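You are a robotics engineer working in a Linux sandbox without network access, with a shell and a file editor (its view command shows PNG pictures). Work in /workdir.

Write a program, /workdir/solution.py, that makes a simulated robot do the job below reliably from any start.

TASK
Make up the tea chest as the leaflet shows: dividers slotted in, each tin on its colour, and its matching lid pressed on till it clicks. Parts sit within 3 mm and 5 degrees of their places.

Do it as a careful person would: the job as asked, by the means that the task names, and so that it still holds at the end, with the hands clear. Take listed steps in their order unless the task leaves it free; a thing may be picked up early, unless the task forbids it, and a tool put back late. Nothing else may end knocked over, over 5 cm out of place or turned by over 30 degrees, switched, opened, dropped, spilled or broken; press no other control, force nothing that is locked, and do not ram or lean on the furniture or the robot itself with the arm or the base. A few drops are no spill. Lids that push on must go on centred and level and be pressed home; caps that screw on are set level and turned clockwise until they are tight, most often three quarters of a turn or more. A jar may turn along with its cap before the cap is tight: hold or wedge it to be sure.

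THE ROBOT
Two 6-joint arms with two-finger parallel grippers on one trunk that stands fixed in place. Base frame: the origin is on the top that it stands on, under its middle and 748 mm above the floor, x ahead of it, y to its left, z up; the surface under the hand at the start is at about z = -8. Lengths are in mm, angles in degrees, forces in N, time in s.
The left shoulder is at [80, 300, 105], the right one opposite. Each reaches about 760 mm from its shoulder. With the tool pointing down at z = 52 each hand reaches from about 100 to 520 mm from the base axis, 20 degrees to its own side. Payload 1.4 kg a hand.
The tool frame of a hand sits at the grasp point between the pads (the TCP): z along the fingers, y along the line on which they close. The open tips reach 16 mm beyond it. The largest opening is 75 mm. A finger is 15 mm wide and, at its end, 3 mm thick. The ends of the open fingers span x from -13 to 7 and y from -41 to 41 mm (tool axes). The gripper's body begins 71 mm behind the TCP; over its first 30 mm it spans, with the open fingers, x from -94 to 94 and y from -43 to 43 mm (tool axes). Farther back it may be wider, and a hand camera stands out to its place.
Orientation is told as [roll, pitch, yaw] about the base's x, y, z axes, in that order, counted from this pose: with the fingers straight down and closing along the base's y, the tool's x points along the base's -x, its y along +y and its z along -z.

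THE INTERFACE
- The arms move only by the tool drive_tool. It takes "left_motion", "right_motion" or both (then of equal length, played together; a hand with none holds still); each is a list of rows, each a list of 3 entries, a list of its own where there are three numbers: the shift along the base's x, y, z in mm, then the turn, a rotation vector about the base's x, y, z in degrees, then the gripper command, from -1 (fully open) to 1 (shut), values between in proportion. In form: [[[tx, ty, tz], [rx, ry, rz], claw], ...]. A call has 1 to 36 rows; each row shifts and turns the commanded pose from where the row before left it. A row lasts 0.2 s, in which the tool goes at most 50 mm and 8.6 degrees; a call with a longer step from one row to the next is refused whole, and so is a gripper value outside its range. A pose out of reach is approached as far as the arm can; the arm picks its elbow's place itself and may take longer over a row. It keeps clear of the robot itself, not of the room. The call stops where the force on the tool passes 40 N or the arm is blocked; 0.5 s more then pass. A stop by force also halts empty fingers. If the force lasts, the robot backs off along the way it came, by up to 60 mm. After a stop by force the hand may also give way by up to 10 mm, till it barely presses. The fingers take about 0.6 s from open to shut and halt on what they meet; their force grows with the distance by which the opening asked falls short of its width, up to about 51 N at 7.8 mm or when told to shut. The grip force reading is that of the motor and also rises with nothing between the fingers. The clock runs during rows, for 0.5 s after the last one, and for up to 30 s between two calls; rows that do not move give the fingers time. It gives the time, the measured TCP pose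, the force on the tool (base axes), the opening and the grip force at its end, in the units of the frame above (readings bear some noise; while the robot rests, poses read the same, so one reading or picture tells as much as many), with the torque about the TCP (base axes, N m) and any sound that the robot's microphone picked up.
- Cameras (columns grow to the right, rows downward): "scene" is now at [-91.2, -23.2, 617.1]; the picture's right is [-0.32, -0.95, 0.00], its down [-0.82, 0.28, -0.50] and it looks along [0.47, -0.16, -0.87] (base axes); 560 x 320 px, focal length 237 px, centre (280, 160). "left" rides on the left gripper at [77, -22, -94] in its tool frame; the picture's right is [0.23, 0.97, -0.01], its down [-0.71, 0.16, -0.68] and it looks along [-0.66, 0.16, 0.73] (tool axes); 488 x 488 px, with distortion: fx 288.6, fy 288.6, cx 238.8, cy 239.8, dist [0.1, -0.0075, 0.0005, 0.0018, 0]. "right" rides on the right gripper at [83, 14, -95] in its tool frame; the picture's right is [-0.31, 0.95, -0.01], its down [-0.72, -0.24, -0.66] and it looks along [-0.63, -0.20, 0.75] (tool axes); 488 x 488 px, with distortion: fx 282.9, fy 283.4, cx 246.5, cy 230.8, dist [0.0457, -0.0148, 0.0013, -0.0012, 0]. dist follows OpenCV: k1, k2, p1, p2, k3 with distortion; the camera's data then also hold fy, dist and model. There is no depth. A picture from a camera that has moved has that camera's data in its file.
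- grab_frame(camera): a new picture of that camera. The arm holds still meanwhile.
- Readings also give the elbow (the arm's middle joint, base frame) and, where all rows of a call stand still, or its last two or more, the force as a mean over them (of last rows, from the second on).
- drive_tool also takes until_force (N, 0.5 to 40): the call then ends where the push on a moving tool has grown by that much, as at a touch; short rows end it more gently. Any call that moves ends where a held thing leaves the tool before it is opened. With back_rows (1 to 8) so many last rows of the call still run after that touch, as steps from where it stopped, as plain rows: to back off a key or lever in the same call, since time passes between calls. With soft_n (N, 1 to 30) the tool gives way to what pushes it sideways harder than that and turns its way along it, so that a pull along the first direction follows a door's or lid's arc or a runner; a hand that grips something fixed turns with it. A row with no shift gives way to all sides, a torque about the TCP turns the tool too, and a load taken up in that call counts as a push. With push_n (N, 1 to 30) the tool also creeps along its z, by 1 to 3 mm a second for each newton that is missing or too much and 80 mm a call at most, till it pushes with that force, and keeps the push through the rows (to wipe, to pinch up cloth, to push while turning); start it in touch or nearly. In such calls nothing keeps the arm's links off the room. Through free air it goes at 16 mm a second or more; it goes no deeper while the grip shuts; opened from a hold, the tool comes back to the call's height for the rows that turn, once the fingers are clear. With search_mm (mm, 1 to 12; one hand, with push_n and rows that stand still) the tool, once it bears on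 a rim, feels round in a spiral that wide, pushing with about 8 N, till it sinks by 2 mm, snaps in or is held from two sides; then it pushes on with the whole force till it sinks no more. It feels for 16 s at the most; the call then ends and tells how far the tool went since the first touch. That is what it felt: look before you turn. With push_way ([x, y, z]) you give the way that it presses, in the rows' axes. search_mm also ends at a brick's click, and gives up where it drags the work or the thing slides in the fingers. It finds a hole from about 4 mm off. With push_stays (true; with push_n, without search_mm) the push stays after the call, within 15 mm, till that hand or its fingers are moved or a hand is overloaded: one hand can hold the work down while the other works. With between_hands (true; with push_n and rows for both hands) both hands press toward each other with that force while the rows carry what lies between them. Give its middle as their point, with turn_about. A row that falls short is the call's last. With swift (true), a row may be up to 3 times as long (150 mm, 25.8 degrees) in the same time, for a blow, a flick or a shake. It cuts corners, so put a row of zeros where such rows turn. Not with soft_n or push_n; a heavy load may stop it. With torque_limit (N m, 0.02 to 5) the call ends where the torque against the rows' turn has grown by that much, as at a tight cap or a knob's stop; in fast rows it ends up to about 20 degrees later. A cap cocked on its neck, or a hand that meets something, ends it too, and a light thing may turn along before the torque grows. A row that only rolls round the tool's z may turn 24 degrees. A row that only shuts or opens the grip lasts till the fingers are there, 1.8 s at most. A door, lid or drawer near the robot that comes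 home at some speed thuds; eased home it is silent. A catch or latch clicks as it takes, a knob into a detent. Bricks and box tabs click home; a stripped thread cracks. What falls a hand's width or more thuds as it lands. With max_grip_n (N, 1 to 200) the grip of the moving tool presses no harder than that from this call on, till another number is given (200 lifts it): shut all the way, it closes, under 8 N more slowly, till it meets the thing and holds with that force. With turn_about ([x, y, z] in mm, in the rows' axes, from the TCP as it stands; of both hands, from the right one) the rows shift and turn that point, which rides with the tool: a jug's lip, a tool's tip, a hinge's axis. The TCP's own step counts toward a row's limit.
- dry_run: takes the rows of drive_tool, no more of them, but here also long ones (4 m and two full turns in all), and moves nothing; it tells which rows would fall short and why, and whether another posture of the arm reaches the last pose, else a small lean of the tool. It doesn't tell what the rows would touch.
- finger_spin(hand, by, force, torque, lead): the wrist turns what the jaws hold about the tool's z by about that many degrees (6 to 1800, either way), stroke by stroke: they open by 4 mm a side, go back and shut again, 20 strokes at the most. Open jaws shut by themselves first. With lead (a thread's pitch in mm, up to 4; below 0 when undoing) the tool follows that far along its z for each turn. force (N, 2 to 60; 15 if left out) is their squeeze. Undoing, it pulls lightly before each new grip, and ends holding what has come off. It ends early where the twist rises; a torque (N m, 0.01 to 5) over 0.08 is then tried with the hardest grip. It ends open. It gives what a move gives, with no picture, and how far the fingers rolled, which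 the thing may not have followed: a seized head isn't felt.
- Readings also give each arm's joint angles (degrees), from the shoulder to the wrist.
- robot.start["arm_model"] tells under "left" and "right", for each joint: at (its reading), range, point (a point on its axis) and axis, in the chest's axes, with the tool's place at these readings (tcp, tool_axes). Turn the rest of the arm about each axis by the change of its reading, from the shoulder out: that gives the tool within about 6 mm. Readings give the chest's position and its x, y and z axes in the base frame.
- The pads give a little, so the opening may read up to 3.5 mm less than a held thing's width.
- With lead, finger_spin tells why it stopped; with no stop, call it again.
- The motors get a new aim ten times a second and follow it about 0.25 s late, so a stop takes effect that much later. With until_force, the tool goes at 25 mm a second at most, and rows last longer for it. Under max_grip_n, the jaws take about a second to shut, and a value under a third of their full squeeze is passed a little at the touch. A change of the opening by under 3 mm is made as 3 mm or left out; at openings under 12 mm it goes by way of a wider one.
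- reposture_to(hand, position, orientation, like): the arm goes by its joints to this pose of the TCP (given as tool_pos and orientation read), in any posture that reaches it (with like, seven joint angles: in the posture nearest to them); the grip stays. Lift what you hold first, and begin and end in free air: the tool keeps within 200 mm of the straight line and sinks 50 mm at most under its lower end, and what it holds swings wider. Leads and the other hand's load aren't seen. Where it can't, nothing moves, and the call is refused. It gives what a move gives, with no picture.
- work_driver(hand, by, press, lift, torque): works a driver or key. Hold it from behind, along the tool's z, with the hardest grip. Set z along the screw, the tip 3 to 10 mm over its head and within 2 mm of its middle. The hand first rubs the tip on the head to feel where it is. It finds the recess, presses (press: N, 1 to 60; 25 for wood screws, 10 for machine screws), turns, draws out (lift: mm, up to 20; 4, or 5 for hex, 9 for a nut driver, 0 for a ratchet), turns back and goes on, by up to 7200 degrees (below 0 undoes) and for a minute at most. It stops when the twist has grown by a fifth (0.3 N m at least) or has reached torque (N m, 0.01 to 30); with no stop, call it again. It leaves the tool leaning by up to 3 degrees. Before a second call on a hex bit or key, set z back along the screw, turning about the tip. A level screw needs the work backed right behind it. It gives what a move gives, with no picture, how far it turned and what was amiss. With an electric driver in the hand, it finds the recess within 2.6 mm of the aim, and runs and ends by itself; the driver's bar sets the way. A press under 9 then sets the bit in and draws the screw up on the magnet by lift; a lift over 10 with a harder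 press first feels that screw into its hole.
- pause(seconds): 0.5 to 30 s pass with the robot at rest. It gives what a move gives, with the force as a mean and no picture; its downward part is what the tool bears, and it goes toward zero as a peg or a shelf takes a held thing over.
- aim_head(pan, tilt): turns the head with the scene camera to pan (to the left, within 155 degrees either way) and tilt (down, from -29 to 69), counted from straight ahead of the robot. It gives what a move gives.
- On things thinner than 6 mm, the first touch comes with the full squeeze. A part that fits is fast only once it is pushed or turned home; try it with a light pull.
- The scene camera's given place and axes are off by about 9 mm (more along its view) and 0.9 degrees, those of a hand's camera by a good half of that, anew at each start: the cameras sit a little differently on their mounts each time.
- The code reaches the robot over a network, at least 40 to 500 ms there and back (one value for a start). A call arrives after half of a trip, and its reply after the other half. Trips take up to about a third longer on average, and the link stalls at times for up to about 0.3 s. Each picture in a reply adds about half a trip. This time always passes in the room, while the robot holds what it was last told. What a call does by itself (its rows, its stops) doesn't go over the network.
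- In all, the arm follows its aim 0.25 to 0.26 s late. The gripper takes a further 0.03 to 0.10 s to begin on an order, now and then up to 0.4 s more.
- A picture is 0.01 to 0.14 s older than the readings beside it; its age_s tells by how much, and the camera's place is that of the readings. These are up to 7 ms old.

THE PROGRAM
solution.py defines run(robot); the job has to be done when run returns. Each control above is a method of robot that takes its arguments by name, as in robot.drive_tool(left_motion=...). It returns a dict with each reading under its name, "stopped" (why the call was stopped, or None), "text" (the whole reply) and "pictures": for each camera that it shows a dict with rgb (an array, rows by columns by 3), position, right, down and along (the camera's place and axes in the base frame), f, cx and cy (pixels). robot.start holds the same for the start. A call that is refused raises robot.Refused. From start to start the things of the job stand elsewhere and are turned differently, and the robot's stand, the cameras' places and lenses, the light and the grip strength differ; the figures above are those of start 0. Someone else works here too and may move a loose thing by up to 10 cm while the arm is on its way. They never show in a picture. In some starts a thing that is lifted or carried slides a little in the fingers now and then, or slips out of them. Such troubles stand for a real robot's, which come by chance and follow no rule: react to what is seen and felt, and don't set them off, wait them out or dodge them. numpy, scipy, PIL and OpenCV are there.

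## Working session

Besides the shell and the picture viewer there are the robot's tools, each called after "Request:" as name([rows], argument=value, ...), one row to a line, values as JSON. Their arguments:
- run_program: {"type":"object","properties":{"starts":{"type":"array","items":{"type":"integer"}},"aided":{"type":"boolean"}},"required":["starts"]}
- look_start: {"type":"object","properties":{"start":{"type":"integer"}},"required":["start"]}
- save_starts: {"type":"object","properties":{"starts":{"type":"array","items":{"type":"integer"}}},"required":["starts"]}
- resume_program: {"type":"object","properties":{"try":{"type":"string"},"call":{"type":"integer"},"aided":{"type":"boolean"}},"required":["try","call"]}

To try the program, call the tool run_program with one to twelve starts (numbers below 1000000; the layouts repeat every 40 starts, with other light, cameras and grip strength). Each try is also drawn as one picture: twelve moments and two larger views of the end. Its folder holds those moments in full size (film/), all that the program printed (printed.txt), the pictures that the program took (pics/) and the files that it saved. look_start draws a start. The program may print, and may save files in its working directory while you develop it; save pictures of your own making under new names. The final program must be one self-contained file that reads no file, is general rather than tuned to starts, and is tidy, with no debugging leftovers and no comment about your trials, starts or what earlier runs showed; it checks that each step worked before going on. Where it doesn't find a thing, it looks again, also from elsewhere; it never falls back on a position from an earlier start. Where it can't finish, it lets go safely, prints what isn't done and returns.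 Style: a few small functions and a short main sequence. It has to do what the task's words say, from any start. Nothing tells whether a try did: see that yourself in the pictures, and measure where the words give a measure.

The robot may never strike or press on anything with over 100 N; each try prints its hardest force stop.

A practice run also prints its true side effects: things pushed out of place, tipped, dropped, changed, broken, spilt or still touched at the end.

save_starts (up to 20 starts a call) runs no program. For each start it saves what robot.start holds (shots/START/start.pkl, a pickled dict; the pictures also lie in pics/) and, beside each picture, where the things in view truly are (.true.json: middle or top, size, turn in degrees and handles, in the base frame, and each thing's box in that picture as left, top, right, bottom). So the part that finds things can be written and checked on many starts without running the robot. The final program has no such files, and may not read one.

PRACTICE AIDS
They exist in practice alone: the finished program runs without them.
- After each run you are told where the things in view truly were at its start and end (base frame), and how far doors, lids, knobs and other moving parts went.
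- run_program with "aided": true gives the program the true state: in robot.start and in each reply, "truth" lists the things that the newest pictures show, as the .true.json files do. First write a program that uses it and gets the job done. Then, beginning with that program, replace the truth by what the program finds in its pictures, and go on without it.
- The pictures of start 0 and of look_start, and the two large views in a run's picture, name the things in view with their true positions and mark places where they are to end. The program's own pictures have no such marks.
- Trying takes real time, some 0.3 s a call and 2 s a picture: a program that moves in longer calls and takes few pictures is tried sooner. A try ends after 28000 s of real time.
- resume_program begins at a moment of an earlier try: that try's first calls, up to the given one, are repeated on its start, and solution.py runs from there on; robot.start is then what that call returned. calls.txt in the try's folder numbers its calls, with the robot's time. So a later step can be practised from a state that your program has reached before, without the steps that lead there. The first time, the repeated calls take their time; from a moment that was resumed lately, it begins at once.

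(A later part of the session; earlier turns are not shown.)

```bash
cd /workdir/src; cat s1_geo.py s2_vis.py s3_parts.py
```

```text
"""Makes up the tea chest: slots the dividers in, sets each tin on its colour and presses its lid on.

The head camera finds the parts. The hand cameras fit edge models of the chest and of the parts to their pictures,
which calibrates the arms and guides every grasp and every insertion. Lengths are in mm, angles in radians."""
import copy
import itertools

import cv2
import numpy as np
from scipy.optimize import least_squares, linear_sum_assignment
from scipy.spatial.transform import Rotation

DEGREE = np.pi / 180
UP = np.array([0.0, 0.0, 1.0])
DOWN = np.diag([-1.0, 1.0, -1.0])
RANDOM = np.random.default_rng(0)


class Setback(Exception):
    """A step did not work out; the job goes on from a fresh look."""


# ---------------------------------------------------------------- geometry

def turn(vector):
    return Rotation.from_rotvec(np.reshape(vector, (-1, 3))).as_matrix().reshape(np.shape(vector) + (3,))


def rotvec(axes):
    return Rotation.from_matrix(axes).as_rotvec()


def rx(angle):
    return turn(np.multiply.outer(angle, [1.0, 0.0, 0.0]))


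def ry(angle):
    return turn(np.multiply.outer(angle, [0.0, 1.0, 0.0]))


def rz(angle):
    return turn(np.multiply.outer(angle, UP))


def frame(position=(0, 0, 0), axes=np.eye(3)):
    """A 4 x 4 pose, or a stack of them."""
    pose = np.zeros(np.broadcast_shapes(np.shape(position)[:-1], np.shape(axes)[:-2]) + (4, 4))
    pose[..., :3, :3], pose[..., :3, 3], pose[..., 3, 3] = axes, position, 1.0
    return pose


def move(pose, points):
    return np.asarray(points, float) @ pose[:3, :3].T + pose[:3, 3]


def undo(pose):
    return np.linalg.inv(pose)


def length(vector):
    return np.linalg.norm(vector, axis=-1)


def unit(vector):
    return vector / (length(vector)[..., None] + 1e-12)


def raised(pose, height):
    return frame(height * UP) @ pose


def nudged(pose, twist):
    """The pose shifted by twist[:3] and turned about its own origin by twist[3:]."""
    return frame(pose[:3, 3] + twist[:3], turn(twist[3:]) @ pose[:3, :3])


def offset(pose, goal):
    """The twist that nudges pose to goal."""
    return np.r_[goal[:3, 3] - pose[:3, 3], rotvec(goal[:3, :3] @ pose[:3, :3].T)]


def lean(pose):
    return np.arccos(np.clip(pose[2, 2], -1, 1))


def lattice(*ranges):
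    return np.stack(np.meshgrid(*ranges), -1).reshape(-1, len(ranges)).astype(float)


def block(low, high):
    """A solid is (whether it is round about its z, its pose, its half sizes)."""
    return False, frame(np.add(low, high) / 2), np.abs(np.subtract(high, low)) / 2


def drum(radius, low, high, x=0.0, y=0.0):
    return True, frame((x, y, (low + high) / 2)), np.array([radius, radius, (high - low) / 2])


def hidden(eye, points, solids, grow=0.0):
    """Which of the points lie behind one of the solids."""
    behind = np.zeros(len(points), bool)
    for is_round, pose, half in solids:
        half = half + grow
        start = (eye - pose[:3, 3]) @ pose[:3, :3]
        way = (points - eye) @ pose[:3, :3] + 1e-9
        enter, leave = (-np.sign(way) * half - start) / way, (np.sign(way) * half - start) / way
        if is_round:
            square = (way[:, :2] ** 2).sum(1)
            middle = -way[:, :2] @ start[:2] / square
            chord = np.sqrt(np.maximum(middle ** 2 - (start[:2] @ start[:2] - half[0] ** 2) / square, 0))
            enter[:, 0], leave[:, 0] = middle - chord, middle + chord
        behind |= np.maximum(enter.max(1), 0) < np.minimum(leave.min(1), 1)
    return behind


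def distance(points, solids, far=100.0):
    """How far each point is from the nearest solid, up to far; below zero inside."""
    nearest = np.full(points.shape[:-1], far, float)
    low, high = points.reshape(-1, 3).min(0, initial=1e9) - far, points.reshape(-1, 3).max(0, initial=-1e9) + far
    for is_round, pose, half in solids:
        extent = np.abs(pose[:3, :3]) @ half
        if (pose[:3, 3] + extent < low).any() or (pose[:3, 3] - extent > high).any():
            continue
        x, y, z = np.moveaxis(np.abs((points - pose[:3, 3]) @ pose[:3, :3]), -1, 0)
        beyond = np.array([np.hypot(x, y) - half[0], z - half[2]] if is_round else [x - half[0], y - half[1], z - half[2]])
        nearest = np.minimum(nearest, np.sqrt((np.maximum(beyond, 0) ** 2).sum(0)) + np.minimum(beyond.max(0), 0))
    return nearest


# ---------------------------------------------------------------- the robot's build

SIDE = {"left": 1.0, "right": -1.0}
UPPER_ARM, FOREARM, WRIST = 264.0, 252.24, 74.0
CRANK = np.array([44.0, 0.0, 166.3])
JOINT_LOW = np.array([-148, -88, 6, -74.2, -88, -118]) * DEGREE
JOINT_HIGH = np.array([148, 118, 161.2, 101.7, 88, 118]) * DEGREE
FULL_OPENING = 75.0
# A finger from tip to root in the tool frame: z, x of its back edge, thickness. Its front is at FINGER_FRONT.
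FINGER = np.array([[16, -4.9, 3.0], [-10.4, -29.8, 7.5], [-35, -50.7, 17.5], [-50, -65, 23.7], [-66, -95, 25]])
FINGER_FRONT = 6.3


def arm_base(hand):
    return np.array([60.0, 300.0 * SIDE[hand], 105.0])


def forward(hand, q):
    """Tool pose, joint places and joint axes for the joints (swing, shoulder, elbow, pitch, tilt, roll)."""
    swing = rz(q[..., 0])
    places = [arm_base(hand) + reach * swing[..., 0] for reach in (0.0, 20.0)]
    for joint, link_length in enumerate((UPPER_ARM, FOREARM, WRIST)):
        link = swing @ ry(q[..., 1:joint + 2].sum(-1))
        places.append(places[-1] + link[..., 2] * link_length)
    tool = link @ rx(q[..., 4]) @ rz(q[..., 5])
    axes = [swing[..., 2]] + [swing[..., 1]] * 3 + [link[..., 0], tool[..., 2]]
    return frame(places[-1] + tool @ CRANK, tool), np.stack(places + places[-1:], -2), np.stack(axes, -2)


def inverse(hand, tool):
    """The joints for a tool pose, elbow up; beyond reach the elbow comes out straight."""
    wrist = tool[..., :3, 3] - tool[..., :3, :3] @ CRANK - arm_base(hand)
    swing = np.arctan2(wrist[..., 1], wrist[..., 0])
    axes = rz(-swing) @ tool[..., :3, :3]
    pitch = np.arctan2(axes[..., 0, 2], axes[..., 2, 2]) % (2 * np.pi)
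    out, up = length(wrist[..., :2]) - 20 - WRIST * np.sin(pitch), wrist[..., 2] - WRIST * np.cos(pitch)
    elbow = np.arccos(np.clip((out ** 2 + up ** 2 - UPPER_ARM ** 2 - FOREARM ** 2) / (2 * UPPER_ARM * FOREARM), -1, 1))
    shoulder = np.arctan2(out, up) - np.arctan2(FOREARM * np.sin(elbow), UPPER_ARM + FOREARM * np.cos(elbow))
    tilt, roll = -np.arcsin(np.clip(axes[..., 1, 2], -1, 1)), np.arctan2(axes[..., 1, 0], axes[..., 1, 1])
    return np.stack([swing, shoulder, elbow, pitch - shoulder - elbow, tilt, roll], -1)


def jacobian(hand, q, point):
    """The twist of a point that rides on the tool, per turn of each joint."""
    _, places, axes = forward(hand, q)
    return np.hstack([np.cross(axes, point - places), axes]).T


def read_pose(reply, hand):
    axes = Rotation.from_euler("xyz", reply[hand + "_orientation"], degrees=True).as_matrix()
    return frame(reply[hand + "_tool_pos"], axes @ DOWN)


def read_joints(reply, hand):
    """The motor angles, sharpened by the tool position, which is given in finer steps."""
    angle, side = reply[hand + "_joint angles"], SIDE[hand]
    q = DEGREE * np.array([-side * angle[0], angle[1], angle[3] - 13.76, angle[4] + 13.76,
                           side * (90 - angle[5]), -side * angle[6]])
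    point = forward(hand, q)[0][:3, 3]
    lever = jacobian(hand, q, point)[:3]
    return q + lever.T @ np.linalg.solve(lever @ lever.T + 170.0 ** 2 * np.eye(3), reply[hand + "_tool_pos"] - point)


def finger_balls(opening):
    """Balls (x, y, z, radius) in the tool frame that stand for the fingers."""
    balls = []
    for z, count in ((14.4, 3), (8, 3), (0, 4), (-10, 4), (-22, 4), (-35, 4), (-50, 4)):
        back, thickness = (np.interp(-z, -FINGER[:, 0], FINGER[:, column]) for column in (1, 2))
        balls += [(x, side * (opening + thickness) / 2, z, thickness / 2) for side in (1, -1)
                  for x in np.linspace(back + thickness / 2, FINGER_FRONT - thickness / 2, count)]
    return np.array(balls)


def hand_balls(opening, camera):
    """Balls for the rest of the hand: finger carriages, body, camera and its bracket."""
    balls = [(x, side * (opening / 2 + 14), -71, 10) for x in (-3, -30, -58, -85) for side in (1, -1)]
    balls += [(x, y, -86, 16) for x in (-14, -44, -76) for y in (-34, 0, 34)]
    balls += [(-44, 0, z, 33) for z in (-110, -140, -170)]
    return np.array(balls + [(*camera, 20), (45, camera[1] / 2, -106, 12), (10, 0, -112, 12)])


def link_balls(hand, q):
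    """Balls for the arm's links in the base frame, as centres and radii."""
    _, places, axes = forward(hand, q)
    centres = [places[..., joint, :] + share * (places[..., joint + 1, :] - places[..., joint, :])
               for joint in (1, 2) for share in np.linspace(0, 1, 7)]
    centres += [places[..., 4, :] - reach * axes[..., 4, :] for reach in (0, 45)]
    return np.stack(centres, -2), np.array([45, 36, 33, 33, 36, 48, 55, 75, 70, 60, 50, 42, 42, 45, 42, 40])
from s1_geo import *  #DEV


# ---------------------------------------------------------------- pictures and edge models

class View:
    """A picture without lens distortion, with the pose of its camera and a mask of the usable pixels."""

    def __init__(self, picture):
        self.focal = np.array([picture["f"], picture.get("fy", picture["f"])])
        self.centre = np.array([picture["cx"], picture["cy"]]) - 0.5
        lens = np.array([[self.focal[0], 0, self.centre[0]], [0, self.focal[1], self.centre[1]], [0, 0, 1]])
        rows, columns = picture["rgb"].shape[:2]
        u, v = cv2.initUndistortRectifyMap(lens, np.array(picture.get("dist", np.zeros(5)), float), None, lens,
                                           (columns, rows), cv2.CV_32FC1)
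        self.rgb = cv2.remap(np.float32(picture["rgb"]) / 255, u, v, cv2.INTER_CUBIC,
                             borderMode=cv2.BORDER_REPLICATE).clip(0, 1)
        self.lab = cv2.GaussianBlur(cv2.cvtColor(self.rgb, cv2.COLOR_RGB2Lab), (0, 0), 0.6)
        self.usable = np.float32((u > 2) & (v > 2) & (u < columns - 3) & (v < rows - 3))
        axes = np.array([picture["right"], picture["down"], picture["along"]]).T
        self.pose = frame(picture["position"], turn(rotvec(axes)))

    @property
    def eye(self):
        return self.pose[:3, 3]

    def project(self, points):
        local = (points - self.eye) @ self.pose[:3, :3]
        return local[..., :2] / np.maximum(local[..., 2:], 1.0) * self.focal + self.centre

    def shows(self, points):
        return sample(self.usable, self.project(points)) > 0.99

    def hull(self, points):
        """A mask of the pixels that the convex hull of the points covers."""
        corners = cv2.convexHull(np.int32(self.project(points).clip(-9999, 9999).round()))
        return cv2.fillConvexPoly(np.zeros(self.usable.shape, np.uint8), corners, 1)

    def mask_solids(self, solids):
        pixels = lattice(np.arange(0, self.usable.shape[1], 4), np.arange(0, self.usable.shape[0], 4)) + 1.5
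        far = move(self.pose, 900 * np.c_[(pixels - self.centre) / self.focal, np.ones(len(pixels))])
        covered = np.uint8(hidden(self.eye, far, solids)).reshape(-1, (self.usable.shape[1] + 3) // 4)
        self.usable *= 1 - cv2.resize(covered, self.usable.shape[::-1], interpolation=cv2.INTER_NEAREST)

    def mask_own_hand(self, tool, opening):
        sections = [[(x, opening / 2 + y, z) for x in (back, FINGER_FRONT) for y in (0, thickness)]
                    for z, back, thickness in np.vstack([FINGER, [-85, -95, 27]])]
        parts = [np.array(a + b) * [1, side, 1] for a, b in zip(sections, sections[1:]) for side in (1, -1)]
        parts.append(np.array(list(itertools.product((-95, 6), (-55, 55), (-66, -140)))))
        covered = np.max([self.hull(move(tool, part)) for part in parts], 0)
        self.usable *= 1 - cv2.dilate(covered, np.ones((7, 7), np.uint8))


def sample(image, pixels):
    """Bilinear values of the image at pixels[..., (column, row)]; zero outside."""
    flat = np.float32(np.clip(pixels, -9, 9999)).reshape(-1, 2)
    padded = np.resize(flat, (len(flat) // 1024 + 1, 1024, 2))
    values = cv2.remap(image, padded, None, cv2.INTER_LINEAR).reshape((-1,) + image.shape[2:])
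    return values[:len(flat)].reshape(np.shape(pixels)[:-1] + image.shape[2:])


def line(start, end, step=2.0, sign=0):
    """Edge samples are rows of point, tangent and sign: 1 or -1 if it is brighter or darker on its right, else 0."""
    start, way = np.array(start, float), np.subtract(end, start)
    count = max(1, int(length(way) / step))
    return np.hstack([start + np.outer((np.arange(count) + 0.5) / count, way), np.tile([*unit(way), sign], (count, 1))])


def loop(corners, step=2.0, sign=0):
    return np.vstack([line(a, b, step, sign) for a, b in zip(corners, np.roll(corners, -1, 0))])


def oblong(half_x, half_y, z, step=3.0, x=0.0, sign=0):
    return loop([(x + a * half_x, b * half_y, z) for a, b in ((1, 1), (-1, 1), (-1, -1), (1, -1))], step, sign)


def ring(centre, radius, count=56, sign=0):
    angle = np.arange(count) * 2 * np.pi / count
    cos, sin, zero = np.cos(angle), np.sin(angle), np.zeros(count)
    return np.c_[centre + radius * np.c_[cos, sin, zero], -sin, cos, zero, zero + sign]


def flanks(eye, radius, low, high):
    """The two straight edges that a cylinder about z shows to the eye."""
    bearing, spread = np.arctan2(eye[1], eye[0]), np.arccos(radius / max(length(eye[:2]), radius))
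    return np.vstack([line(rz(a) @ [radius, 0, low], rz(a) @ [radius, 0, high]) for a in (bearing + spread, bearing - spread)])


def carried(pose, edges):
    return np.hstack([move(pose, edges[:, :3]), edges[:, 3:6] @ pose[:3, :3].T, edges[:, 6:]])


def finger_edges(opening):
    """The outline of both fingers as their camera sees it, in the tool frame."""
    path = np.array([[-50.7, 2.2, -35], [-29.6, 1, -10], [-4.9, -0.3, 16], [6.3, -0.3, 16],
                     [6.3, 2.9, 15.6], [6.3, 7.5, -10.4], [6.6, 23.7, -50]]) + [0, opening / 2, -2.3]
    return np.vstack([line(a * [1, side, 1], b * [1, side, 1]) for side in (1, -1) for a, b in zip(path, path[1:])])


def edge_normals(view, edges):
    along = unit(view.project(edges[:, :3] + 0.1 * edges[:, 3:6]) - view.project(edges[:, :3]))
    return np.c_[-along[:, 1], along[:, 0]]


def edge_peaks(view, edges, reach):
    """Looks across each edge sample, half a pixel at a time: places and strengths of the colour steps."""
    normal = edge_normals(view, edges)[:, None]
    steps = np.arange(-2 * reach - 2, 2 * reach + 3) / 2
    across = view.project(edges[:, :3])[:, None] + steps[:, None] * normal
    profile = sum(sample(view.lab, across + normal[..., ::-1] * [k, -k]) for k in (-1.2, 0.0, 1.2)) / 3
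    change = profile[:, 2:] - profile[:, :-2]
    slope = length(change) * (change[..., 0] * edges[:, 6:] >= 0)
    before, here, after = slope[:, :-2], slope[:, 1:-1], slope[:, 2:]
    usable = sample(view.usable, across[:, 2:-2]) > 0.99
    strength = here ** 2 / (here ** 2 + 2.0 ** 2) * ((here > before) & (here >= after) & usable)
    place = steps[2:-2] + np.clip(0.25 * (after - before) / np.maximum(2 * here - before - after, 1e-6), -0.25, 0.25)
    return place, strength, usable


def edge_shifts(view, edges, pivot):
    """How far each edge sample moves across itself, in pixels, for a twist about the pivot."""
    points, normal = edges[:, :3], edge_normals(view, edges)
    moved = view.project(points[:, None] + 0.1 * np.eye(3)) - view.project(points)[:, None]
    shift = (moved * normal[:, None]).sum(2) / 0.1
    return np.hstack([shift, np.cross(points - pivot, shift)])


def best_guess(view, edges, shifts, state, extent):
    """Searches about the state, this many standard deviations wide, for the best match of all edges at once."""
    spread = extent * length(shifts)
    reach = int(np.clip(3 * np.percentile(spread, 80), 5, 70))
    _, strength, usable = edge_peaks(view, edges, reach)
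    guesses = RANDOM.normal(size=(2500, len(state))) * np.linspace(0, 1.4, 2500)[:, None] ** 0.6 * extent
    for width in np.geomspace(np.clip(np.median(spread) / 3, 1.0, 5.0), 0.9, 6):
        kernel = np.exp(-0.5 * (np.arange(-int(5 * width), int(5 * width) + 1) / 2 / width) ** 2)
        padded = np.pad(strength ** (2 * width), ((0, 0), (len(kernel) // 2,) * 2))
        table = np.max([k * padded[:, i:i + strength.shape[1]] for i, k in enumerate(kernel)], 0)
        table = np.pad((table - table.mean(1, keepdims=True)) * usable, ((0, 0), (1, 1)))
        cells = np.clip(2 * (guesses @ shifts.T + reach) + 1.5, 0, table.shape[1] - 1).astype(int)
        score = table[np.arange(len(edges)), cells].mean(1) - 0.004 * ((state + guesses) ** 2).sum(1)
        best = guesses[np.argsort(-score)[:40]]
        blur = np.linalg.cholesky(undo(shifts.T @ shifts / len(edges) / (0.6 * width) ** 2 + 3 * np.eye(len(state))))
        guesses = np.vstack([best, np.repeat(best, 25, 0) + RANDOM.normal(size=(1000, len(state))) @ blur.T])
    return state + best[0]


def refine(view, outline, pose, doubt, state):
    """Draws the model's edges to the nearest ones in the picture; gives the state and the share of edges found."""
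    for width in (1.8, 1.3, 1.0, 0.8, 0.7):
        now = nudged(pose, doubt @ state)
        edges = outline(now)
        edges = edges[view.shows(edges[:, :3])]
        if len(edges) < 12:
            return state, 0.0
        place, strength, _ = edge_peaks(view, edges, int(2.5 * width) + 1)
        pull = strength * np.exp(-0.5 * (place / width) ** 2)
        error, weight = place[np.arange(len(edges)), pull.argmax(1)], pull.max(1)
        shifts = edge_shifts(view, edges, now[:3, 3]) @ doubt
        weighted = shifts.T * weight / width ** 2
        state = state + np.linalg.solve(weighted @ shifts + np.eye(len(state)), weighted @ error - state)
    return state, weight.mean() - 0.002 * state @ state


def fit(view, outline, pose, doubt, rounds=3, enough=0.75):
    """Moves a model till its edges lie on those in the picture; gives its pose and the share of edges found.

    outline(pose) gives the visible edge samples. The columns of doubt are twists of one standard deviation."""
    best, share = np.zeros(doubt.shape[1]), 0.0
    for attempt in range(rounds):
        state = best * (attempt % 4 != 3)
        now = nudged(pose, doubt @ state)
        edges = outline(now)
        edges = edges[(np.abs(view.project(edges[:, :3]) - view.centre) < view.centre + 20).all(1)]
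        if len(edges) < 12 or (attempt > 1 and share > enough):
            break
        edges = edges[::len(edges) // 350 + 1]
        state = best_guess(view, edges, edge_shifts(view, edges, now[:3, 3]) @ doubt, state, (1.0, 0.4, 0.7, 1.3)[attempt % 4])
        best, share = max((best, share), refine(view, outline, pose, doubt, state), key=lambda result: result[1])
    return nudged(pose, doubt @ best), share


def doubt_of(shift, degrees, lever=np.zeros(3), axes=np.eye(3)):
    """Twists for unknown shifts along the axes and turns about them; lever leads from the pivot to the model."""
    twists = np.kron(np.eye(2), axes)
    twists[:3, 3:] = np.cross(axes.T, lever).T
    return twists * np.r_[np.ones(3) * shift, np.ones(3) * degrees * DEGREE]
from s2_vis import *  #DEV


# ---------------------------------------------------------------- the kit
# Sizes are nominal; Thing.scale holds the measured size of this kit. The chest's frame lies in the middle of its
# floor, x to the back and y to the left. A part's frame lies in the middle of its foot, x along a divider.

PITCH, INNER_X, INNER_Y, WALL, RIM = 57.0, 54.9, 111.9, 7.05, 31.8
BOARD, TABLE, BOARD_X, BOARD_HALF = -6.0, -16.2, -54.0, (156.0, 368.0)
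DIVIDER_HALF, DIVIDER_HEIGHT, DIVIDER_THICK = {"long": 110.6, "short": 53.6}, 37.8, 4.7
TIN_RADIUS, TIN_BODY, TIN_HEIGHT, NECK_RADIUS, MOUTH_RADIUS = 21.1, 47.4, 56.6, 19.9, 18.6
LID_RADIUS, LID_HEIGHT, LID_SEAT = 21.3, 12.4, 47.9
CELLS = [(x * PITCH, y * PITCH) for x in (0.5, -0.5) for y in (-1.5, -0.5, 0.5, 1.5)]
DOTS = [np.array([x + 5.12, y, 0.0]) for x, y in CELLS]
CHEST_HULL = block((-INNER_X - WALL, -INNER_Y - WALL, BOARD), (INNER_X + WALL, INNER_Y + WALL, RIM))
RACK_FEET = [(-111, side * 79) for side in (1, -1)] + [(-159, y + side * 31) for y in (-138, 0, 138) for side in (1, -1)]


def chest_shape():
    outer_x, outer_y = INNER_X + WALL, INNER_Y + WALL
    solids = [block((-INNER_X, -INNER_Y, BOARD), (INNER_X, INNER_Y, 0))]
    edges = [oblong(INNER_X, INNER_Y, 0, sign=-1), oblong(INNER_X, INNER_Y, RIM), oblong(outer_x, outer_y, RIM),
             oblong(outer_x, outer_y, BOARD, 6.0, sign=1)]
    edges += [ring(dot, 12.18, 24) for dot in DOTS]
    for side in (1, -1):
        solids += [block((side * INNER_X, -outer_y, BOARD), (side * outer_x, outer_y, RIM)),
                   block((-outer_x, side * INNER_Y, BOARD), (outer_x, side * outer_y, RIM)),
                   block((-6.8, side * (INNER_Y - 4.8), 0), (6.8, side * (INNER_Y + 1), RIM + 0.2))]
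        solids += [block((side * (INNER_X - 4.8), y - 6.8, 0), (side * (INNER_X + 1), y + 6.8, RIM + 0.2))
                   for y in (-PITCH, 0, PITCH)]
        edges += [line((side * outer_x, y, BOARD), (side * outer_x, y, RIM)) for y in (outer_y, -outer_y)]
    return solids, np.vstack(edges)


def divider_shape(kind):
    end, top, half = DIVIDER_HALF[kind], DIVIDER_HEIGHT, DIVIDER_THICK / 2
    notch = [(-4.3, 0), (-2.8, 4), (-2.8, top / 2), (2.8, top / 2), (2.8, 4), (4.3, 0)]
    cuts, cut_side = ((-PITCH, 0, PITCH), top) if kind == "long" else ((0,), 0.0)
    face = [(-end, top), (-end, 0)] + [(cut + x, z) for cut in cuts for x, z in notch] + [(end, 0), (end, top)]
    face = [(x, abs(cut_side - z)) for x, z in face]
    edges = [loop([(x, y, z) for x, z in face]) for y in (half, -half)]
    corners = [(x, np.clip(z, 1.1, top - 0.4)) for x, z in face if abs(x) == end or z == top]
    edges += [line((x, -half, z), (x, half, z), 1.0) for x, z in corners]
    limits = [-end] + [cut + side * 2.8 for cut in cuts for side in (-1, 1)] + [end]
    solids = [block((a, -half, 0), (b, half, top)) for a, b in zip(limits[::2], limits[1::2])]
    return solids + [block((-end, -half, top - cut_side), (end, half, top / 2))], np.vstack(edges)


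def tin_shape():
    edges = [ring(0 * UP, TIN_RADIUS), ring(LID_SEAT * UP, NECK_RADIUS + 0.3), ring(TIN_HEIGHT * UP, MOUTH_RADIUS, 80, 1)]
    return [drum(TIN_RADIUS, 0, TIN_BODY), drum(NECK_RADIUS, 0, TIN_HEIGHT)], np.vstack(edges)


def lid_shape():
    return [drum(LID_RADIUS, 0, LID_HEIGHT)], np.vstack([ring(z * UP, LID_RADIUS, 72) for z in (0, LID_HEIGHT)])


SHAPES = {"chest": chest_shape(), "long": divider_shape("long"), "short": divider_shape("short"),
          "tin": tin_shape(), "lid": lid_shape()}
ROUND = {"tin": (TIN_RADIUS, 0, TIN_BODY), "lid": (LID_RADIUS, 0, LID_HEIGHT)}
HEIGHT = {"chest": RIM, "long": DIVIDER_HEIGHT, "short": DIVIDER_HEIGHT, "tin": TIN_HEIGHT, "lid": LID_HEIGHT}


class Thing:
    """The chest or one of its parts, with its pose in the base frame."""
    scale = 1.0

    def __init__(self, kind, pose, score=0.0):
        self.kind, self.pose, self.score = kind, pose, score
        self.readings, self.sure, self.snug = np.full(9, 1e-3), False, False

    @property
    def misfits(self):
        """How badly it matches each colour: readings holds their weighted sums and the sum of the weights."""
        return self.readings[:-1] / self.readings[-1]

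    @property
    def height(self):
        return HEIGHT[self.kind] * self.scale

    @property
    def width(self):
        return (2 * ROUND[self.kind][0] if self.kind in ROUND else DIVIDER_THICK) * self.scale

    @property
    def on_side(self):
        return bool(abs(self.pose[2, 2]) < 0.55)

    @property
    def middle(self):
        return move(self.pose, UP * self.height / 2)

    def at(self, points):
        return move(self.pose, np.multiply(points, self.scale))

    def local(self, points):
        return move(undo(self.pose), points) / self.scale

    def solids(self, shape=None):
        return [(is_round, self.pose @ frame(pose[:3, 3] * self.scale, pose[:3, :3]), half * self.scale)
                for is_round, pose, half in shape or SHAPES[self.kind][0]]

    def cloud(self):
        return self.at(SHAPES[self.kind][1][::3, :3])

    def edges(self, eye, screens=()):
        """The edge samples that show from the eye, past the thing itself and the screening solids.

        From close by, a divider's short edges count several times. A lid that is snug on its tin shows no lower edge."""
        solids, edges = SHAPES[self.kind]
        local_eye = self.local(eye)
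        if self.kind in DIVIDER_HALF and length(local_eye) < 240:
            edges = np.repeat(edges, np.where(edges[:, 4] > 0.9, 5, 1), 0)
        if self.kind in ROUND:
            edges = np.vstack([edges[edges[:, 2] >= self.snug], flanks(local_eye, *ROUND[self.kind])])
        if self.kind == "tin" and local_eye[2] < TIN_HEIGHT + 0.2 * length(local_eye):
            edges = np.vstack([edges, ring(TIN_HEIGHT * UP, NECK_RADIUS), flanks(local_eye, NECK_RADIUS, TIN_BODY, TIN_HEIGHT)])
        edges = edges[~hidden(local_eye, edges[:, :3], solids, -0.1)]
        edges = carried(self.pose, np.c_[edges[:, :3] * self.scale, edges[:, 3:]])
        return edges[~hidden(eye, edges[:, :3], screens, 0.3)]

    def posed(self, pose):
        twin = copy.copy(self)
        twin.pose = pose
        return twin

    def fitted(self, view, doubt, screens=(), rounds=3):
        """A copy of the thing where the picture shows it, scored by the share of its edges that were found."""
        pose, share = fit(view, lambda guess: self.posed(guess).edges(view.eye, screens), self.pose, doubt, rounds)
        found = self.posed(pose)
        found.score = share
        return found


def solids_of(things):
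    return [solid for thing in things for solid in thing.solids()]
```

```bash
cd /workdir/src; cat s4_find.py s5_arm.py
```

```text
from s3_parts import *  #DEV


# ---------------------------------------------------------------- finding things

COLOURS = ["red", "orange", "yellow", "green", "blue", "purple", "white", "black"]
# Chroma and brightness of these paints on the side of a standing tin; see tint.
PAINTS = [0.65, 0.68, 0.76, 0.36, 0.45, 0.28, 0.05, 0.02] * np.exp(1j * np.radians([3, 29, 49, 120, -147, -76, 40, 40]))
SHADES = np.array([-0.88, -0.68, -0.53, -0.97, -0.85, -0.75, -0.2, -1.15])
WOOD_HUE = 39 * DEGREE


def find_chest(view):
    """Searches the head camera's picture for the pale floor within dark walls, then fits the chest's edges."""
    solids = SHAPES["chest"][0]
    floor = lattice([-5, 15, 48], np.linspace(-100, 100, 15), [0])
    groups = [(floor, 1.0)] + [(oblong(INNER_X + out, INNER_Y + out, z, 12.0)[:, :3], light) for out, z, light in
                               ((3.5, 32, 0.1), (0, 18, 0.0), (7, 16, 0.0), (18, -5, 0.5), (45, -5, 0.6))]
    pattern = np.vstack([np.c_[points, np.full(len(points), light)] for points, light in groups])
    pattern = pattern[~hidden(np.array([-490.0, 0, 610]), pattern[:, :3], solids, -0.1)]
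    places, yaws = lattice(np.arange(250, 600, 7), np.arange(-420, 421, 7), [10]), np.arange(-50, 51, 5) * DEGREE
    brightness, matches = cv2.GaussianBlur(view.lab[..., 0], (0, 0), 1.0), []
    for yaw in yaws:
        seen = sample(brightness, view.project(places[:, None] + pattern[:, :3] @ rz(yaw).T))
        matches.append(unit(seen - seen.mean(1, keepdims=True)) @ unit(pattern[:, 3] - pattern[:, 3].mean()))
    best_yaw, best_place = np.unravel_index(np.argmax(matches), np.shape(matches))
    chest = Thing("chest", frame(places[best_place], rz(yaws[best_yaw])))
    along_view = np.r_[25 * unit(chest.middle - view.eye), 0, 0, 0]
    return chest.fitted(view, np.c_[doubt_of(4, np.array([0.7, 0.7, 2])), along_view])


def board_margin(local):
    """How far points in the chest's frame lie inside the edge of the board."""
    return (BOARD_HALF - np.abs(local[..., :2] - [BOARD_X, 0])).min(-1)


def on_ground(chest, local):
    return chest.at(np.concatenate([local[..., :2], np.where(board_margin(local) > 0, BOARD, TABLE)[..., None]], -1))


def board_grey(view, chest):
    """The colour in which this camera renders the grey board."""
    points = chest.at(lattice(np.arange(-195, 95, 10), np.r_[-350:-130:10, 135:350:10], [BOARD]))
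    return np.median(sample(view.rgb, view.project(points[view.shows(points)])), 0)


def tint(view, rgb):
    """Chroma, as a complex number, and brightness of colours in this view, both relative to the board."""
    red, green, blue = np.moveaxis(np.log((rgb / view.grey + 0.08) / 1.08), -1, 0)
    return red - (green + blue) / 2 + 0.866j * (green - blue), (red + green + blue) / 3


def tin_band(tin, eye, heights):
    """Points on the side of the tin that faces the eye: a row for each height."""
    local = tin.local(eye)
    around = rz(np.arctan2(local[1], local[0]) + np.linspace(-1, 1, 9))[..., 0] * TIN_RADIUS
    return tin.at(around + np.multiply.outer(heights, UP)[:, None])


def colour_misfits(view, points, vividness=1.3, light=0.65):
    """How badly the points match each of COLOURS; paint that faces up looks more vivid and lighter than PAINTS."""
    chroma, brightness = tint(view, sample(view.rgb, view.project(points)))
    size = np.abs(PAINTS) * vividness
    error = (np.median(chroma.real) + 1j * np.median(chroma.imag)) * np.exp(-1j * np.angle(PAINTS)) - size
    errors = error.real / (0.05 + 0.25 * size), error.imag / (0.05 + 0.04 * size), (np.median(brightness) - SHADES - light) / 0.3
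    return 3 * np.log1p(np.square(errors).sum(0) / 6)


def read_colour(view, thing, screens=()):
    """Adds what this picture tells of the thing's colour. Seen at a grazing angle, the paint fades."""
    along = unit(thing.local(view.eye) - HEIGHT[thing.kind] / 2 * UP)[2]
    if thing.kind == "tin":
        points = tin_band(thing, view.eye, np.array([7, 39, 41.5, 44])).reshape(-1, 3)
        fade, upward = np.clip(4 * abs(along) - 3, 0, 1) ** 1.5, 0.6 * np.sin(lean(thing.pose))
    else:
        points = thing.at(lattice(*[np.linspace(-11, 11, 4)] * 2, [LID_HEIGHT * (along > 0)]))
        fade, upward = np.clip(1.2 - 2 * abs(along), 0, 1), 1.0
    shown = view.shows(points) & ~hidden(view.eye, points, screens, 1.5)
    if thing.kind in ROUND and shown.sum() > 5:
        weight = (1.02 - fade) ** 2 * shown.mean() * 250 / length(view.eye - thing.middle)
        misfits = colour_misfits(view, points[shown], (1 - 0.66 * fade) * (1 + 0.35 * upward), 0.45 * fade + 0.65 * upward)
        thing.readings = thing.readings + np.r_[misfits, 1] * weight


def flipped(thing):
    return thing.posed(thing.pose @ frame(thing.height * UP, rx(np.pi)))


def paint_match(view, tin):
    """How much more the colour changes at the ends of the tin's painted body than from one end of it to the other."""
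    lab = sample(view.lab, view.project(tin_band(tin, view.eye, np.array([-2.5, 2.5, TIN_BODY - 2.5, TIN_BODY + 3]))))
    foot, body, neck = np.median(length(np.diff(lab, axis=0)), 1)
    return (neck + 0.3 * min(foot, neck)) / (body + 3)


def both_ways_round(view, tin):
    """A lying tin with its neck at either end, shifted along itself till its body covers the paint."""
    ways = [max((way.posed(way.pose @ frame(shift * UP)) for shift in np.arange(-12, 13, 1.5)),
                key=lambda guess: paint_match(view, guess)) for way in (tin, flipped(tin))]
    return [way for way in ways if paint_match(view, way) > 1.2]


def stencil(kind):
    """Outline samples of a part about its middle, as seen from the side of +x, +y and +z."""
    top = HEIGHT[kind] / 2
    if kind in ROUND:
        radius = ROUND[kind][0]
        foot = ring(-top * UP, radius, 20)
        edges = [ring(top * UP, radius - 1.5 * (kind == "tin"), 20), foot[foot[:, 0] > 0]]
        return np.vstack(edges + [line((0, y, -top), (0, y, top), 7.0) for y in (radius, -radius)])
    end, half = DIVIDER_HALF[kind], DIVIDER_THICK / 2
    edges = [line((-end, -s * half, s * top), (end, -s * half, s * top), end / 6.5) for s in (1, -1)]
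    return np.vstack(edges + [line((s * end, -s * half, -top), (s * end, -s * half, top), 6.0) for s in (1, -1)])


def ways_to_rest(kind):
    """The heights that the middle of a loose part may have, each with the axes that go with it."""
    count = {"lid": 10, "tin": 14, "short": 24, "long": 48}[kind]
    yaws = rz(np.arange(count) * np.pi / count)
    return [(HEIGHT[kind] / 2, yaws[:1] if kind in ROUND else yaws), (Thing(kind, None).width / 2, yaws @ rx(np.pi / 2))]


class Finder:
    """Searches one picture for parts."""

    def __init__(self, view):
        self.view = view
        lab = cv2.GaussianBlur(view.lab, (0, 0), 0.8)
        du, dv = (cv2.Sobel(lab, cv2.CV_32F, *order, scale=1 / 8) for order in ((1, 0), (0, 1)))
        tensor = cv2.GaussianBlur(np.dstack([(du * du).sum(2), (du * dv).sum(2), (dv * dv).sum(2)]), (0, 0), 1.3)
        self.contrast = np.dstack([tensor / (tensor[..., :1] + tensor[..., 2:] + 1.3 ** 2), view.usable])
        self.busy = cv2.blur(self.contrast[..., 0] + self.contrast[..., 2], (75, 75))
        chroma, brightness = tint(view, cv2.GaussianBlur(view.rgb, (0, 0), 1.0))
        chroma = chroma * np.exp(-1j * WOOD_HUE)
        brown = np.abs(chroma.imag) < 0.04 + 0.22 * chroma.real
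        self.wood = cv2.dilate(np.float32(brown & (chroma.real > 0.25)), np.ones((3, 3)))
        self.tea = np.float32(brown & (np.abs(chroma.real - 0.3) < 0.2) & (brightness < -0.2))

    def outline_scores(self, kind, places, axes):
        """How well the edges of a part with these axes match the picture if its middle is at each of the places."""
        edges, eye = STENCILS[kind], (self.view.eye - places) @ axes
        if kind in ROUND:
            facing = axes @ rz(np.arctan2(eye[:, 1], eye[:, 0])) * np.c_[np.ones((len(eye), 2)), np.sign(eye[:, 2])][:, None]
        else:
            facing = axes * np.sign(eye)[:, None]
        pixels, ahead = (self.view.project(places[:, None] + Thing.scale * local @ facing.transpose(0, 2, 1))
                         for local in (edges[:, :3], edges[:, :3] + edges[:, 3:6]))
        u, v = np.moveaxis(unit(ahead - pixels), -1, 0)
        uu, uv, vv, usable = np.moveaxis(sample(self.contrast, pixels), -1, 0)
        across = uu * v * v - 2 * uv * u * v + vv * u * u
        return ((1.5 * across - 0.5 * (uu + vv)) * usable + 0.3 * (1 - usable)).mean(1)

    def material(self, kind, places, axes):
        """The share of a divider that looks like wood, of a tin's mouth that looks like tea, or of a lid that doesn't."""
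        if kind in DIVIDER_HALF:
            image, points = self.wood, lattice(np.linspace(-0.92, 0.92, 12) * DIVIDER_HALF[kind], [0], [-8, 12])
        elif kind == "tin" and axes[2, 2] > 0.7:
            image, points = self.tea, ring((TIN_HEIGHT / 2 - 2) * UP, 9, 6)[:, :3]
        elif kind == "lid":
            image, points = 1 - self.tea, ring(0 * UP, 9, 6)[:, :3]
        else:
            return np.ones(len(places))
        pixels = self.view.project(places[:, None] + Thing.scale * points @ axes.T)
        return np.maximum(sample(image, pixels), 0.7 * (1 - sample(self.view.usable, pixels))).mean(1)

    def guesses(self, kind, ground, count):
        """The best matches for one kind of part that rests on any of the ground points."""
        found = []
        for height, turns in ways_to_rest(kind):
            places = ground + height * Thing.scale * UP
            places = places[self.view.shows(places)]
            places = places[sample(self.busy if kind in ROUND else self.wood, self.view.project(places)) > 0.08]
            for axes in turns:
                likely = places[self.material(kind, places, axes) > 0.7]
                if len(likely):
                    scores = self.outline_scores(kind, likely, axes)
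                    found += [(score, place, axes) for score, place in zip(scores[scores > 0.5], likely[scores > 0.5])]
        kept = []
        for score, place, axes in sorted(found, key=lambda match: -match[0])[:600]:
            if not any(length(place - other.middle) < 22 and abs(axes[2, 2] - other.pose[2, 2]) < 0.5 for other in kept):
                kept.append(Thing(kind, frame(place - axes[:, 2] * HEIGHT[kind] * Thing.scale / 2, axes), score))
        return kept[:count]


STENCILS = {kind: stencil(kind) for kind in ("long", "short", "tin", "lid")}


def second_opinion(view, thing, found, doubt, screens, margin=0.07):
    """What was found, unless a fit of the thing within this wider doubt matches clearly better."""
    if found.score < 0.9 - margin:
        other = thing.fitted(view, doubt, screens, 6)
        if other.score > found.score + margin:
            return other
    return found


def resting_fit(view, thing, shift, screens=(), may_lean=True):
    """Fits a part that rests on something level or leans on an edge."""
    level, leaning = (doubt_of(np.array([shift, shift, rise]), np.array([tilt, tilt, 4]), thing.pose[:3, 3] - thing.middle)
                      for rise, tilt in ((0.5, 0.3), (1.5, 9)))
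    found = thing.fitted(view, level, screens, 2)
    return second_opinion(view, thing, found, leaning, screens) if may_lean else found


def upright_fit(view, thing, shift, screens):
    """Fits a level part whose height is known. Its apparent size is not trusted, since blur changes it."""
    ray = unit(thing.at(HEIGHT[thing.kind] * UP) - view.eye)
    found = thing.fitted(view, np.c_[doubt_of(np.array([shift, shift, 0.03]), 0.03), np.r_[shift * ray, 0, 0, 0]], screens)
    return found.posed(frame(ray * (thing.pose - found.pose)[2, 3] / ray[2]) @ found.pose)


def runs_on(view, divider):
    """Whether the long edges of a supposed divider go on past one of its ends."""
    end, half = DIVIDER_HALF[divider.kind], DIVIDER_THICK / 2
    upper = sorted(lattice([0], [-half, half], [0, DIVIDER_HEIGHT]), key=lambda corner: -divider.at(corner)[2])[:2]
    for side in (1, -1):
        edges = np.vstack([line(divider.at(c + [side * (end + 6), 0, 0]), divider.at(c + [side * (end + 20), 0, 0])) for c in upper])
        if edge_peaks(view, edges, 1)[1].max(1).mean() > 0.62:
            return True
    return False


def telling(thing, eyes):
    """From which of the eyes the thing shows enough of its shape to be told from others."""
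    way = np.abs(unit(thing.local(eyes) - HEIGHT[thing.kind] / 2 * UP))
    if thing.kind == "tin":
        return (way[..., 2] > 0.22) & (way[..., 2] < 0.97)
    return way[..., 2] > 0.45 if thing.kind == "lid" else way[..., 1] > 0.15


def well_seen(view, thing):
    """Whether the thing lies within the picture and shows from a telling side."""
    share = view.shows(thing.cloud()).mean()
    if thing.kind in ROUND:
        return share > 0.9 and telling(thing, view.eye)
    ends = thing.at(lattice([-1.03, 1.03], [0], [0.2, 0.9]) * [DIVIDER_HALF[thing.kind], 0, DIVIDER_HEIGHT])
    return share > 0.7 and view.shows(ends).all() and telling(thing, view.eye)


def fixtures(chest):
    """Solids for the leaflet, the arms' feet and the head's pole."""
    leaflet = chest.solids([(False, frame((116, 0, TABLE), ry(30 * DEGREE)) @ frame((10, 0, 160)), np.array([10, 222, 160]))])
    feet = [solid for y in (300, -300) for solid in (block((14, y - 110, -30), (98, y + 110, 20)), drum(52, -30, 150, 60, y))]
    return leaflet + feet + [drum(52, -30, 25), drum(32, -30, 600, -8)]
from s4_find import *  #DEV


# ---------------------------------------------------------------- driving an arm

FRICTION = np.array([0.6, 1.55, 1.1, 1.0, 1.0, 0.9]) * DEGREE
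STIFFNESS = np.array([80, 80, 80, 10, 10, 10]) * 1000.0


class Arm:
    """One arm. Its joints are given as they truly stand; bias and base tell how its readings differ from that.

    Friction holds a joint till its aim leads it by some angle. The leads that steady moves need and the kicks that
    short pulses need, one for each way, are learnt as the arm moves."""

    def __init__(self, robot, hand):
        self.robot, self.hand = robot, hand
        self.bias, self.base = np.zeros(6), np.eye(4)
        self.mount = undo(read_pose(robot.start, hand)) @ View(robot.start["pictures"][hand]).pose
        self.grey = np.full(3, 0.5)
        self.leads, self.kicks = np.array([-FRICTION, FRICTION]), np.array([FRICTION, FRICTION]) * 1.4
        self.claw, self.held, self.gripped, self.clicked = -1.0, None, None, False
        self.bound_for, self.dead_ends = np.eye(4), []
        self.read(robot.start)
        self.aim = self.motors

    def read(self, reply):
        self.reply, self.opening, self.motors = reply, reply[self.hand + "_opening"], read_joints(reply, self.hand)
        self.clicked |= "click" in reply["text"] or "snap" in reply["text"]

    @property
    def q(self):
        return self.motors + self.bias

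    @property
    def tool(self):
        return self.tool_at(self.q)

    @property
    def load(self):
        """The held thing in the base frame."""
        return self.held.posed(self.tool @ self.held.pose)

    @property
    def slack(self):
        """The aim at which no joint pulls against its friction."""
        return self.motors + self.leads.mean(0)

    def tool_at(self, q):
        return self.base @ forward(self.hand, q)[0]

    def joints_for(self, tool):
        return inverse(self.hand, undo(self.base) @ tool)

    def wake(self):
        """Makes the commanded pose known, since rows only tell its changes."""
        reply = self.robot.pause(seconds=0.5)
        self.aim = read_joints(reply, self.hand)
        position, orientation, joints = (reply[self.hand + name] for name in ("_tool_pos", "_orientation", "_joint angles"))
        try:
            self.read(self.robot.reposture_to(hand=self.hand, position=position, orientation=orientation, like=joints))
        except self.robot.Refused:
            self.read(reply)

    def send(self, aims):
        """Commands the motors to the aims, one row each unless the step is too long for that."""
        aims = np.clip(aims, JOINT_LOW + DEGREE, JOINT_HIGH - DEGREE)
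        poses, rows = forward(self.hand, np.vstack([self.aim, aims]))[0], []
        for step in map(offset, poses, poses[1:]):
            count = int(max(length(step[:3]) / 48, length(step[3:]) / (8.3 * DEGREE))) + 1
            rows += [[(step[:3] / count).tolist(), (step[3:] / count / DEGREE).tolist(), self.claw]] * count
        self.aim = aims[-1]
        for first in range(0, len(rows), 36):
            self.read(self.robot.drive_tool(**{self.hand + "_motion": rows[first:first + 36]}))
            if self.reply["stopped"] or "out of reach" in self.reply["text"]:
                reason = self.reply["stopped"] or "a pose was out of reach"
                self.dead_ends.append(self.bound_for)
                self.wake()
                raise Setback(reason)

    def follow(self, path, learn=0.7):
        """Moves along the joint path, each joint led against its friction, and leaves the joints slack at its end."""
        path = np.clip(np.vstack([self.q, path]) - self.bias, JOINT_LOW + 2.5 * DEGREE, JOINT_HIGH - 2.5 * DEGREE)
        ways = np.sign(np.diff(path, axis=0)) * (np.ptp(path, axis=0) > 0.12 * DEGREE)
        aims = path[1:] + self.leads.mean(0) + ways * np.ptp(self.leads, axis=0) / 2
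        self.send([*aims, aims[-1], aims[-1], path[-1] + self.leads.mean(0)])
        missed = np.clip(path[-1] - self.motors, -0.5 * DEGREE, 0.5 * DEGREE)
        self.leads = np.clip(self.leads + learn * missed * [ways[-1] < 0, ways[-1] > 0],
                             [-2 * FRICTION, -0.2 * FRICTION], [0.2 * FRICTION, 2 * FRICTION])

    def glide(self, waypoints, step=22.0, learn=0.5):
        """Moves through the joint waypoints with a soft start and end; step is the mean length of a row."""
        knots = np.vstack([self.q, waypoints])
        marks = np.r_[0, np.cumsum(length(np.diff(knots, axis=0) * [400, 300, 200, 160, 200, 130]) + 1e-6)]
        shares = np.linspace(0, np.pi, int(marks[-1] / step + np.sqrt(marks[-1]) / 4) + 2)[1:]
        path = [np.interp((1 - np.cos(shares)) / 2 * marks[-1], marks, joint) for joint in knots.T]
        self.follow(np.transpose(path), learn)

    def slide(self, tool, learn=0.6):
        """Moves the tool slowly along a straight line."""
        start, twist = self.tool, offset(self.tool, tool)
        self.glide([self.joints_for(nudged(start, share * twist)) for share in (0.25, 0.5, 0.75, 1.0)], 9.0, learn)

    def sink(self, depth):
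        """Lowers the tool this far, or till it rests on something. Only the shoulder turns; friction holds the rest."""
        shoulder = np.eye(6)[1]
        angle = -depth / jacobian(self.hand, self.q, self.tool[:3, 3])[2, 1]
        goal, lead = self.motors[1] + angle, np.ptp(self.leads[:, 1]) / 2
        self.send(self.slack + np.outer(lead + np.linspace(0, angle, int(abs(depth) / 3) + 2), shoulder))
        for _ in range(5):
            if goal - self.motors[1] > 0.12 * DEGREE:
                self.send([self.aim + shoulder * np.clip(goal - self.motors[1], 0.25 * DEGREE, 0.45 * DEGREE)] * 2)
        self.send(np.linspace(self.aim, self.slack, 3)[1:])

    def pulse(self, turns):
        """Turns joints by fractions of a degree: a short kick moves them less than a steady lead would."""
        before, slack, ways = self.motors, self.slack, np.array([turns < 0, turns > 0])
        self.send([slack + np.sign(turns) * (self.kicks * ways).sum(0) + turns * [2, 1.2, 1.2, 1.7, 1.9, 1.9], slack + turns])
        short = (turns - self.motors + before) * np.sign(turns)
        self.kicks = np.clip(self.kicks + 0.9 * short * ways, 0.5 * FRICTION, 2.6 * FRICTION)

    def settle(self, tool, across=0.8, height=2.0, yaw=1.0, point=np.zeros(3)):
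        """Brings a point of the tool to its place in the given pose, to within so many mm and degrees."""
        joints, ways = [1, 3, 4, 5], [0, 1, 2, 5]
        for attempt in range(14):
            here = self.tool @ frame(point)
            twist = offset(here, tool @ frame(point))
            if attempt < 3 and (length(twist[:3]) > 4.5 or length(twist[3:5]) > 1.2 * DEGREE):
                self.slide(tool)
                continue
            turns = np.linalg.solve(jacobian(self.hand, self.q, here[:3, 3])[np.ix_(ways, joints)], twist[ways])
            turns *= np.abs(turns) > [height / 400, across / 260, across / 190, yaw * DEGREE]
            if not turns.any():
                return
            self.pulse(np.clip(turns, -DEGREE, DEGREE) @ np.eye(6)[joints])

    def press(self, force, point):
        """Bears straight down on what lies just under this point of the tool, then eases off."""
        lever = jacobian(self.hand, self.q, move(self.tool, point))[2]
        touching = self.slack + np.eye(6)[1] * (np.ptp(self.leads[:, 1]) / 2 - 4.0 / lever[1])
        ramp = np.r_[0, 0, np.linspace(0, 1, int(force / 4) + 2), 1, 1]
        self.send(touching - np.outer(ramp, force * lever / STIFFNESS))
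        self.send(np.linspace(self.aim, self.slack, 4)[1:])

    def set_jaws(self, opening):
        self.claw = float(np.clip(1 - 2 * opening / 76, -1, 1))
        self.send([self.aim] * 2)

    def look(self, past_fingers=True):
        view = View(self.robot.grab_frame(camera=self.hand)["pictures"][self.hand])
        view.pose, view.grey = self.tool @ self.mount, self.grey
        if past_fingers:
            view.mask_own_hand(self.tool, self.opening)
        return view

    def would_show(self, cameras, points, reach, steepness, margin=4):
        """For each camera pose, which of the points would show beside the fingers, near and from steeply enough above."""
        view = View(self.robot.start["pictures"][self.hand])
        view.pose = np.eye(4)
        view.mask_own_hand(undo(self.mount), self.opening)
        view.usable = cv2.erode(view.usable, np.ones((2 * margin + 1,) * 2), borderValue=0)
        ways = points - cameras[:, None, :3, 3]
        return view.shows(ways @ cameras[:, :3, :3]) & (length(ways) < reach) & (unit(ways)[..., 2] < -steepness)

    def measure_mount(self, view):
        """Where the camera sits on the hand, by the open fingers in its picture, and how well they matched."""
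        doubt = doubt_of(7, 0.3, self.tool[:3, 3] - view.eye)
        found, share = fit(view, lambda pose: carried(pose, finger_edges(self.opening)), self.tool, doubt, 8)
        return undo(found) @ view.pose, share


def joint_margin(q):
    return np.minimum(q - JOINT_LOW, JOINT_HIGH - q).min(-1)


def ball_gap(tools, balls, solids, far):
    """The least gap between the solids and balls that ride on the tool, for each of its poses."""
    centres = balls[:, :3] @ np.swapaxes(tools[..., :3, :3], -1, -2) + tools[..., None, :3, 3]
    return np.minimum((distance(centres, solids, far + balls[:, 3].max()) - balls[:, 3]).min(-1), far)


def body_gap(arm, q, opening, solids, far=30.0):
    """The least gap that the arm, short of its fingers, keeps from the solids and its camera from its upper arm."""
    (centres, radii), tools = link_balls(arm.hand, q), arm.tool_at(q)
    links = (distance(centres[..., 4:, :], solids, far + radii.max()) - radii[4:]).min(-1)
    own = (length(centres[..., :7, :] - (tools @ arm.mount)[..., None, :3, 3]) - radii[:7]).min(-1) - 20
    return np.minimum(np.minimum(links, own), ball_gap(tools, hand_balls(opening, arm.mount[:3, 3]), solids, far))


def keep_out_gap(arm, q, opening):
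    """The gap between the hand and the room round the arms' feet and the head's pole that the robot will not enter."""
    solids = [drum(85, -30, 600)]
    for x, y, _ in map(arm_base, SIDE):
        solids += [block((x - 52, y - 122, -30), (x + 52, y + 122, 48)), drum(70, -30, 150, x, y)]
    balls = np.vstack([finger_balls(opening), hand_balls(opening, arm.mount[:3, 3]) - [0, 0, 0, 5]])
    return ball_gap(forward(arm.hand, q - arm.bias)[0], balls, solids, 30.0)


def arm_gap(arm, q, solids, far=30.0):
    """The least gap between the solids and the whole arm with what it holds."""
    balls = finger_balls(arm.opening)
    if arm.held:
        balls = np.vstack([balls, np.pad(arm.held.cloud()[::2], ((0, 0), (0, 1)))])
    return np.minimum(ball_gap(arm.tool_at(q), balls, solids, far), body_gap(arm, q, arm.opening, solids, far))
```

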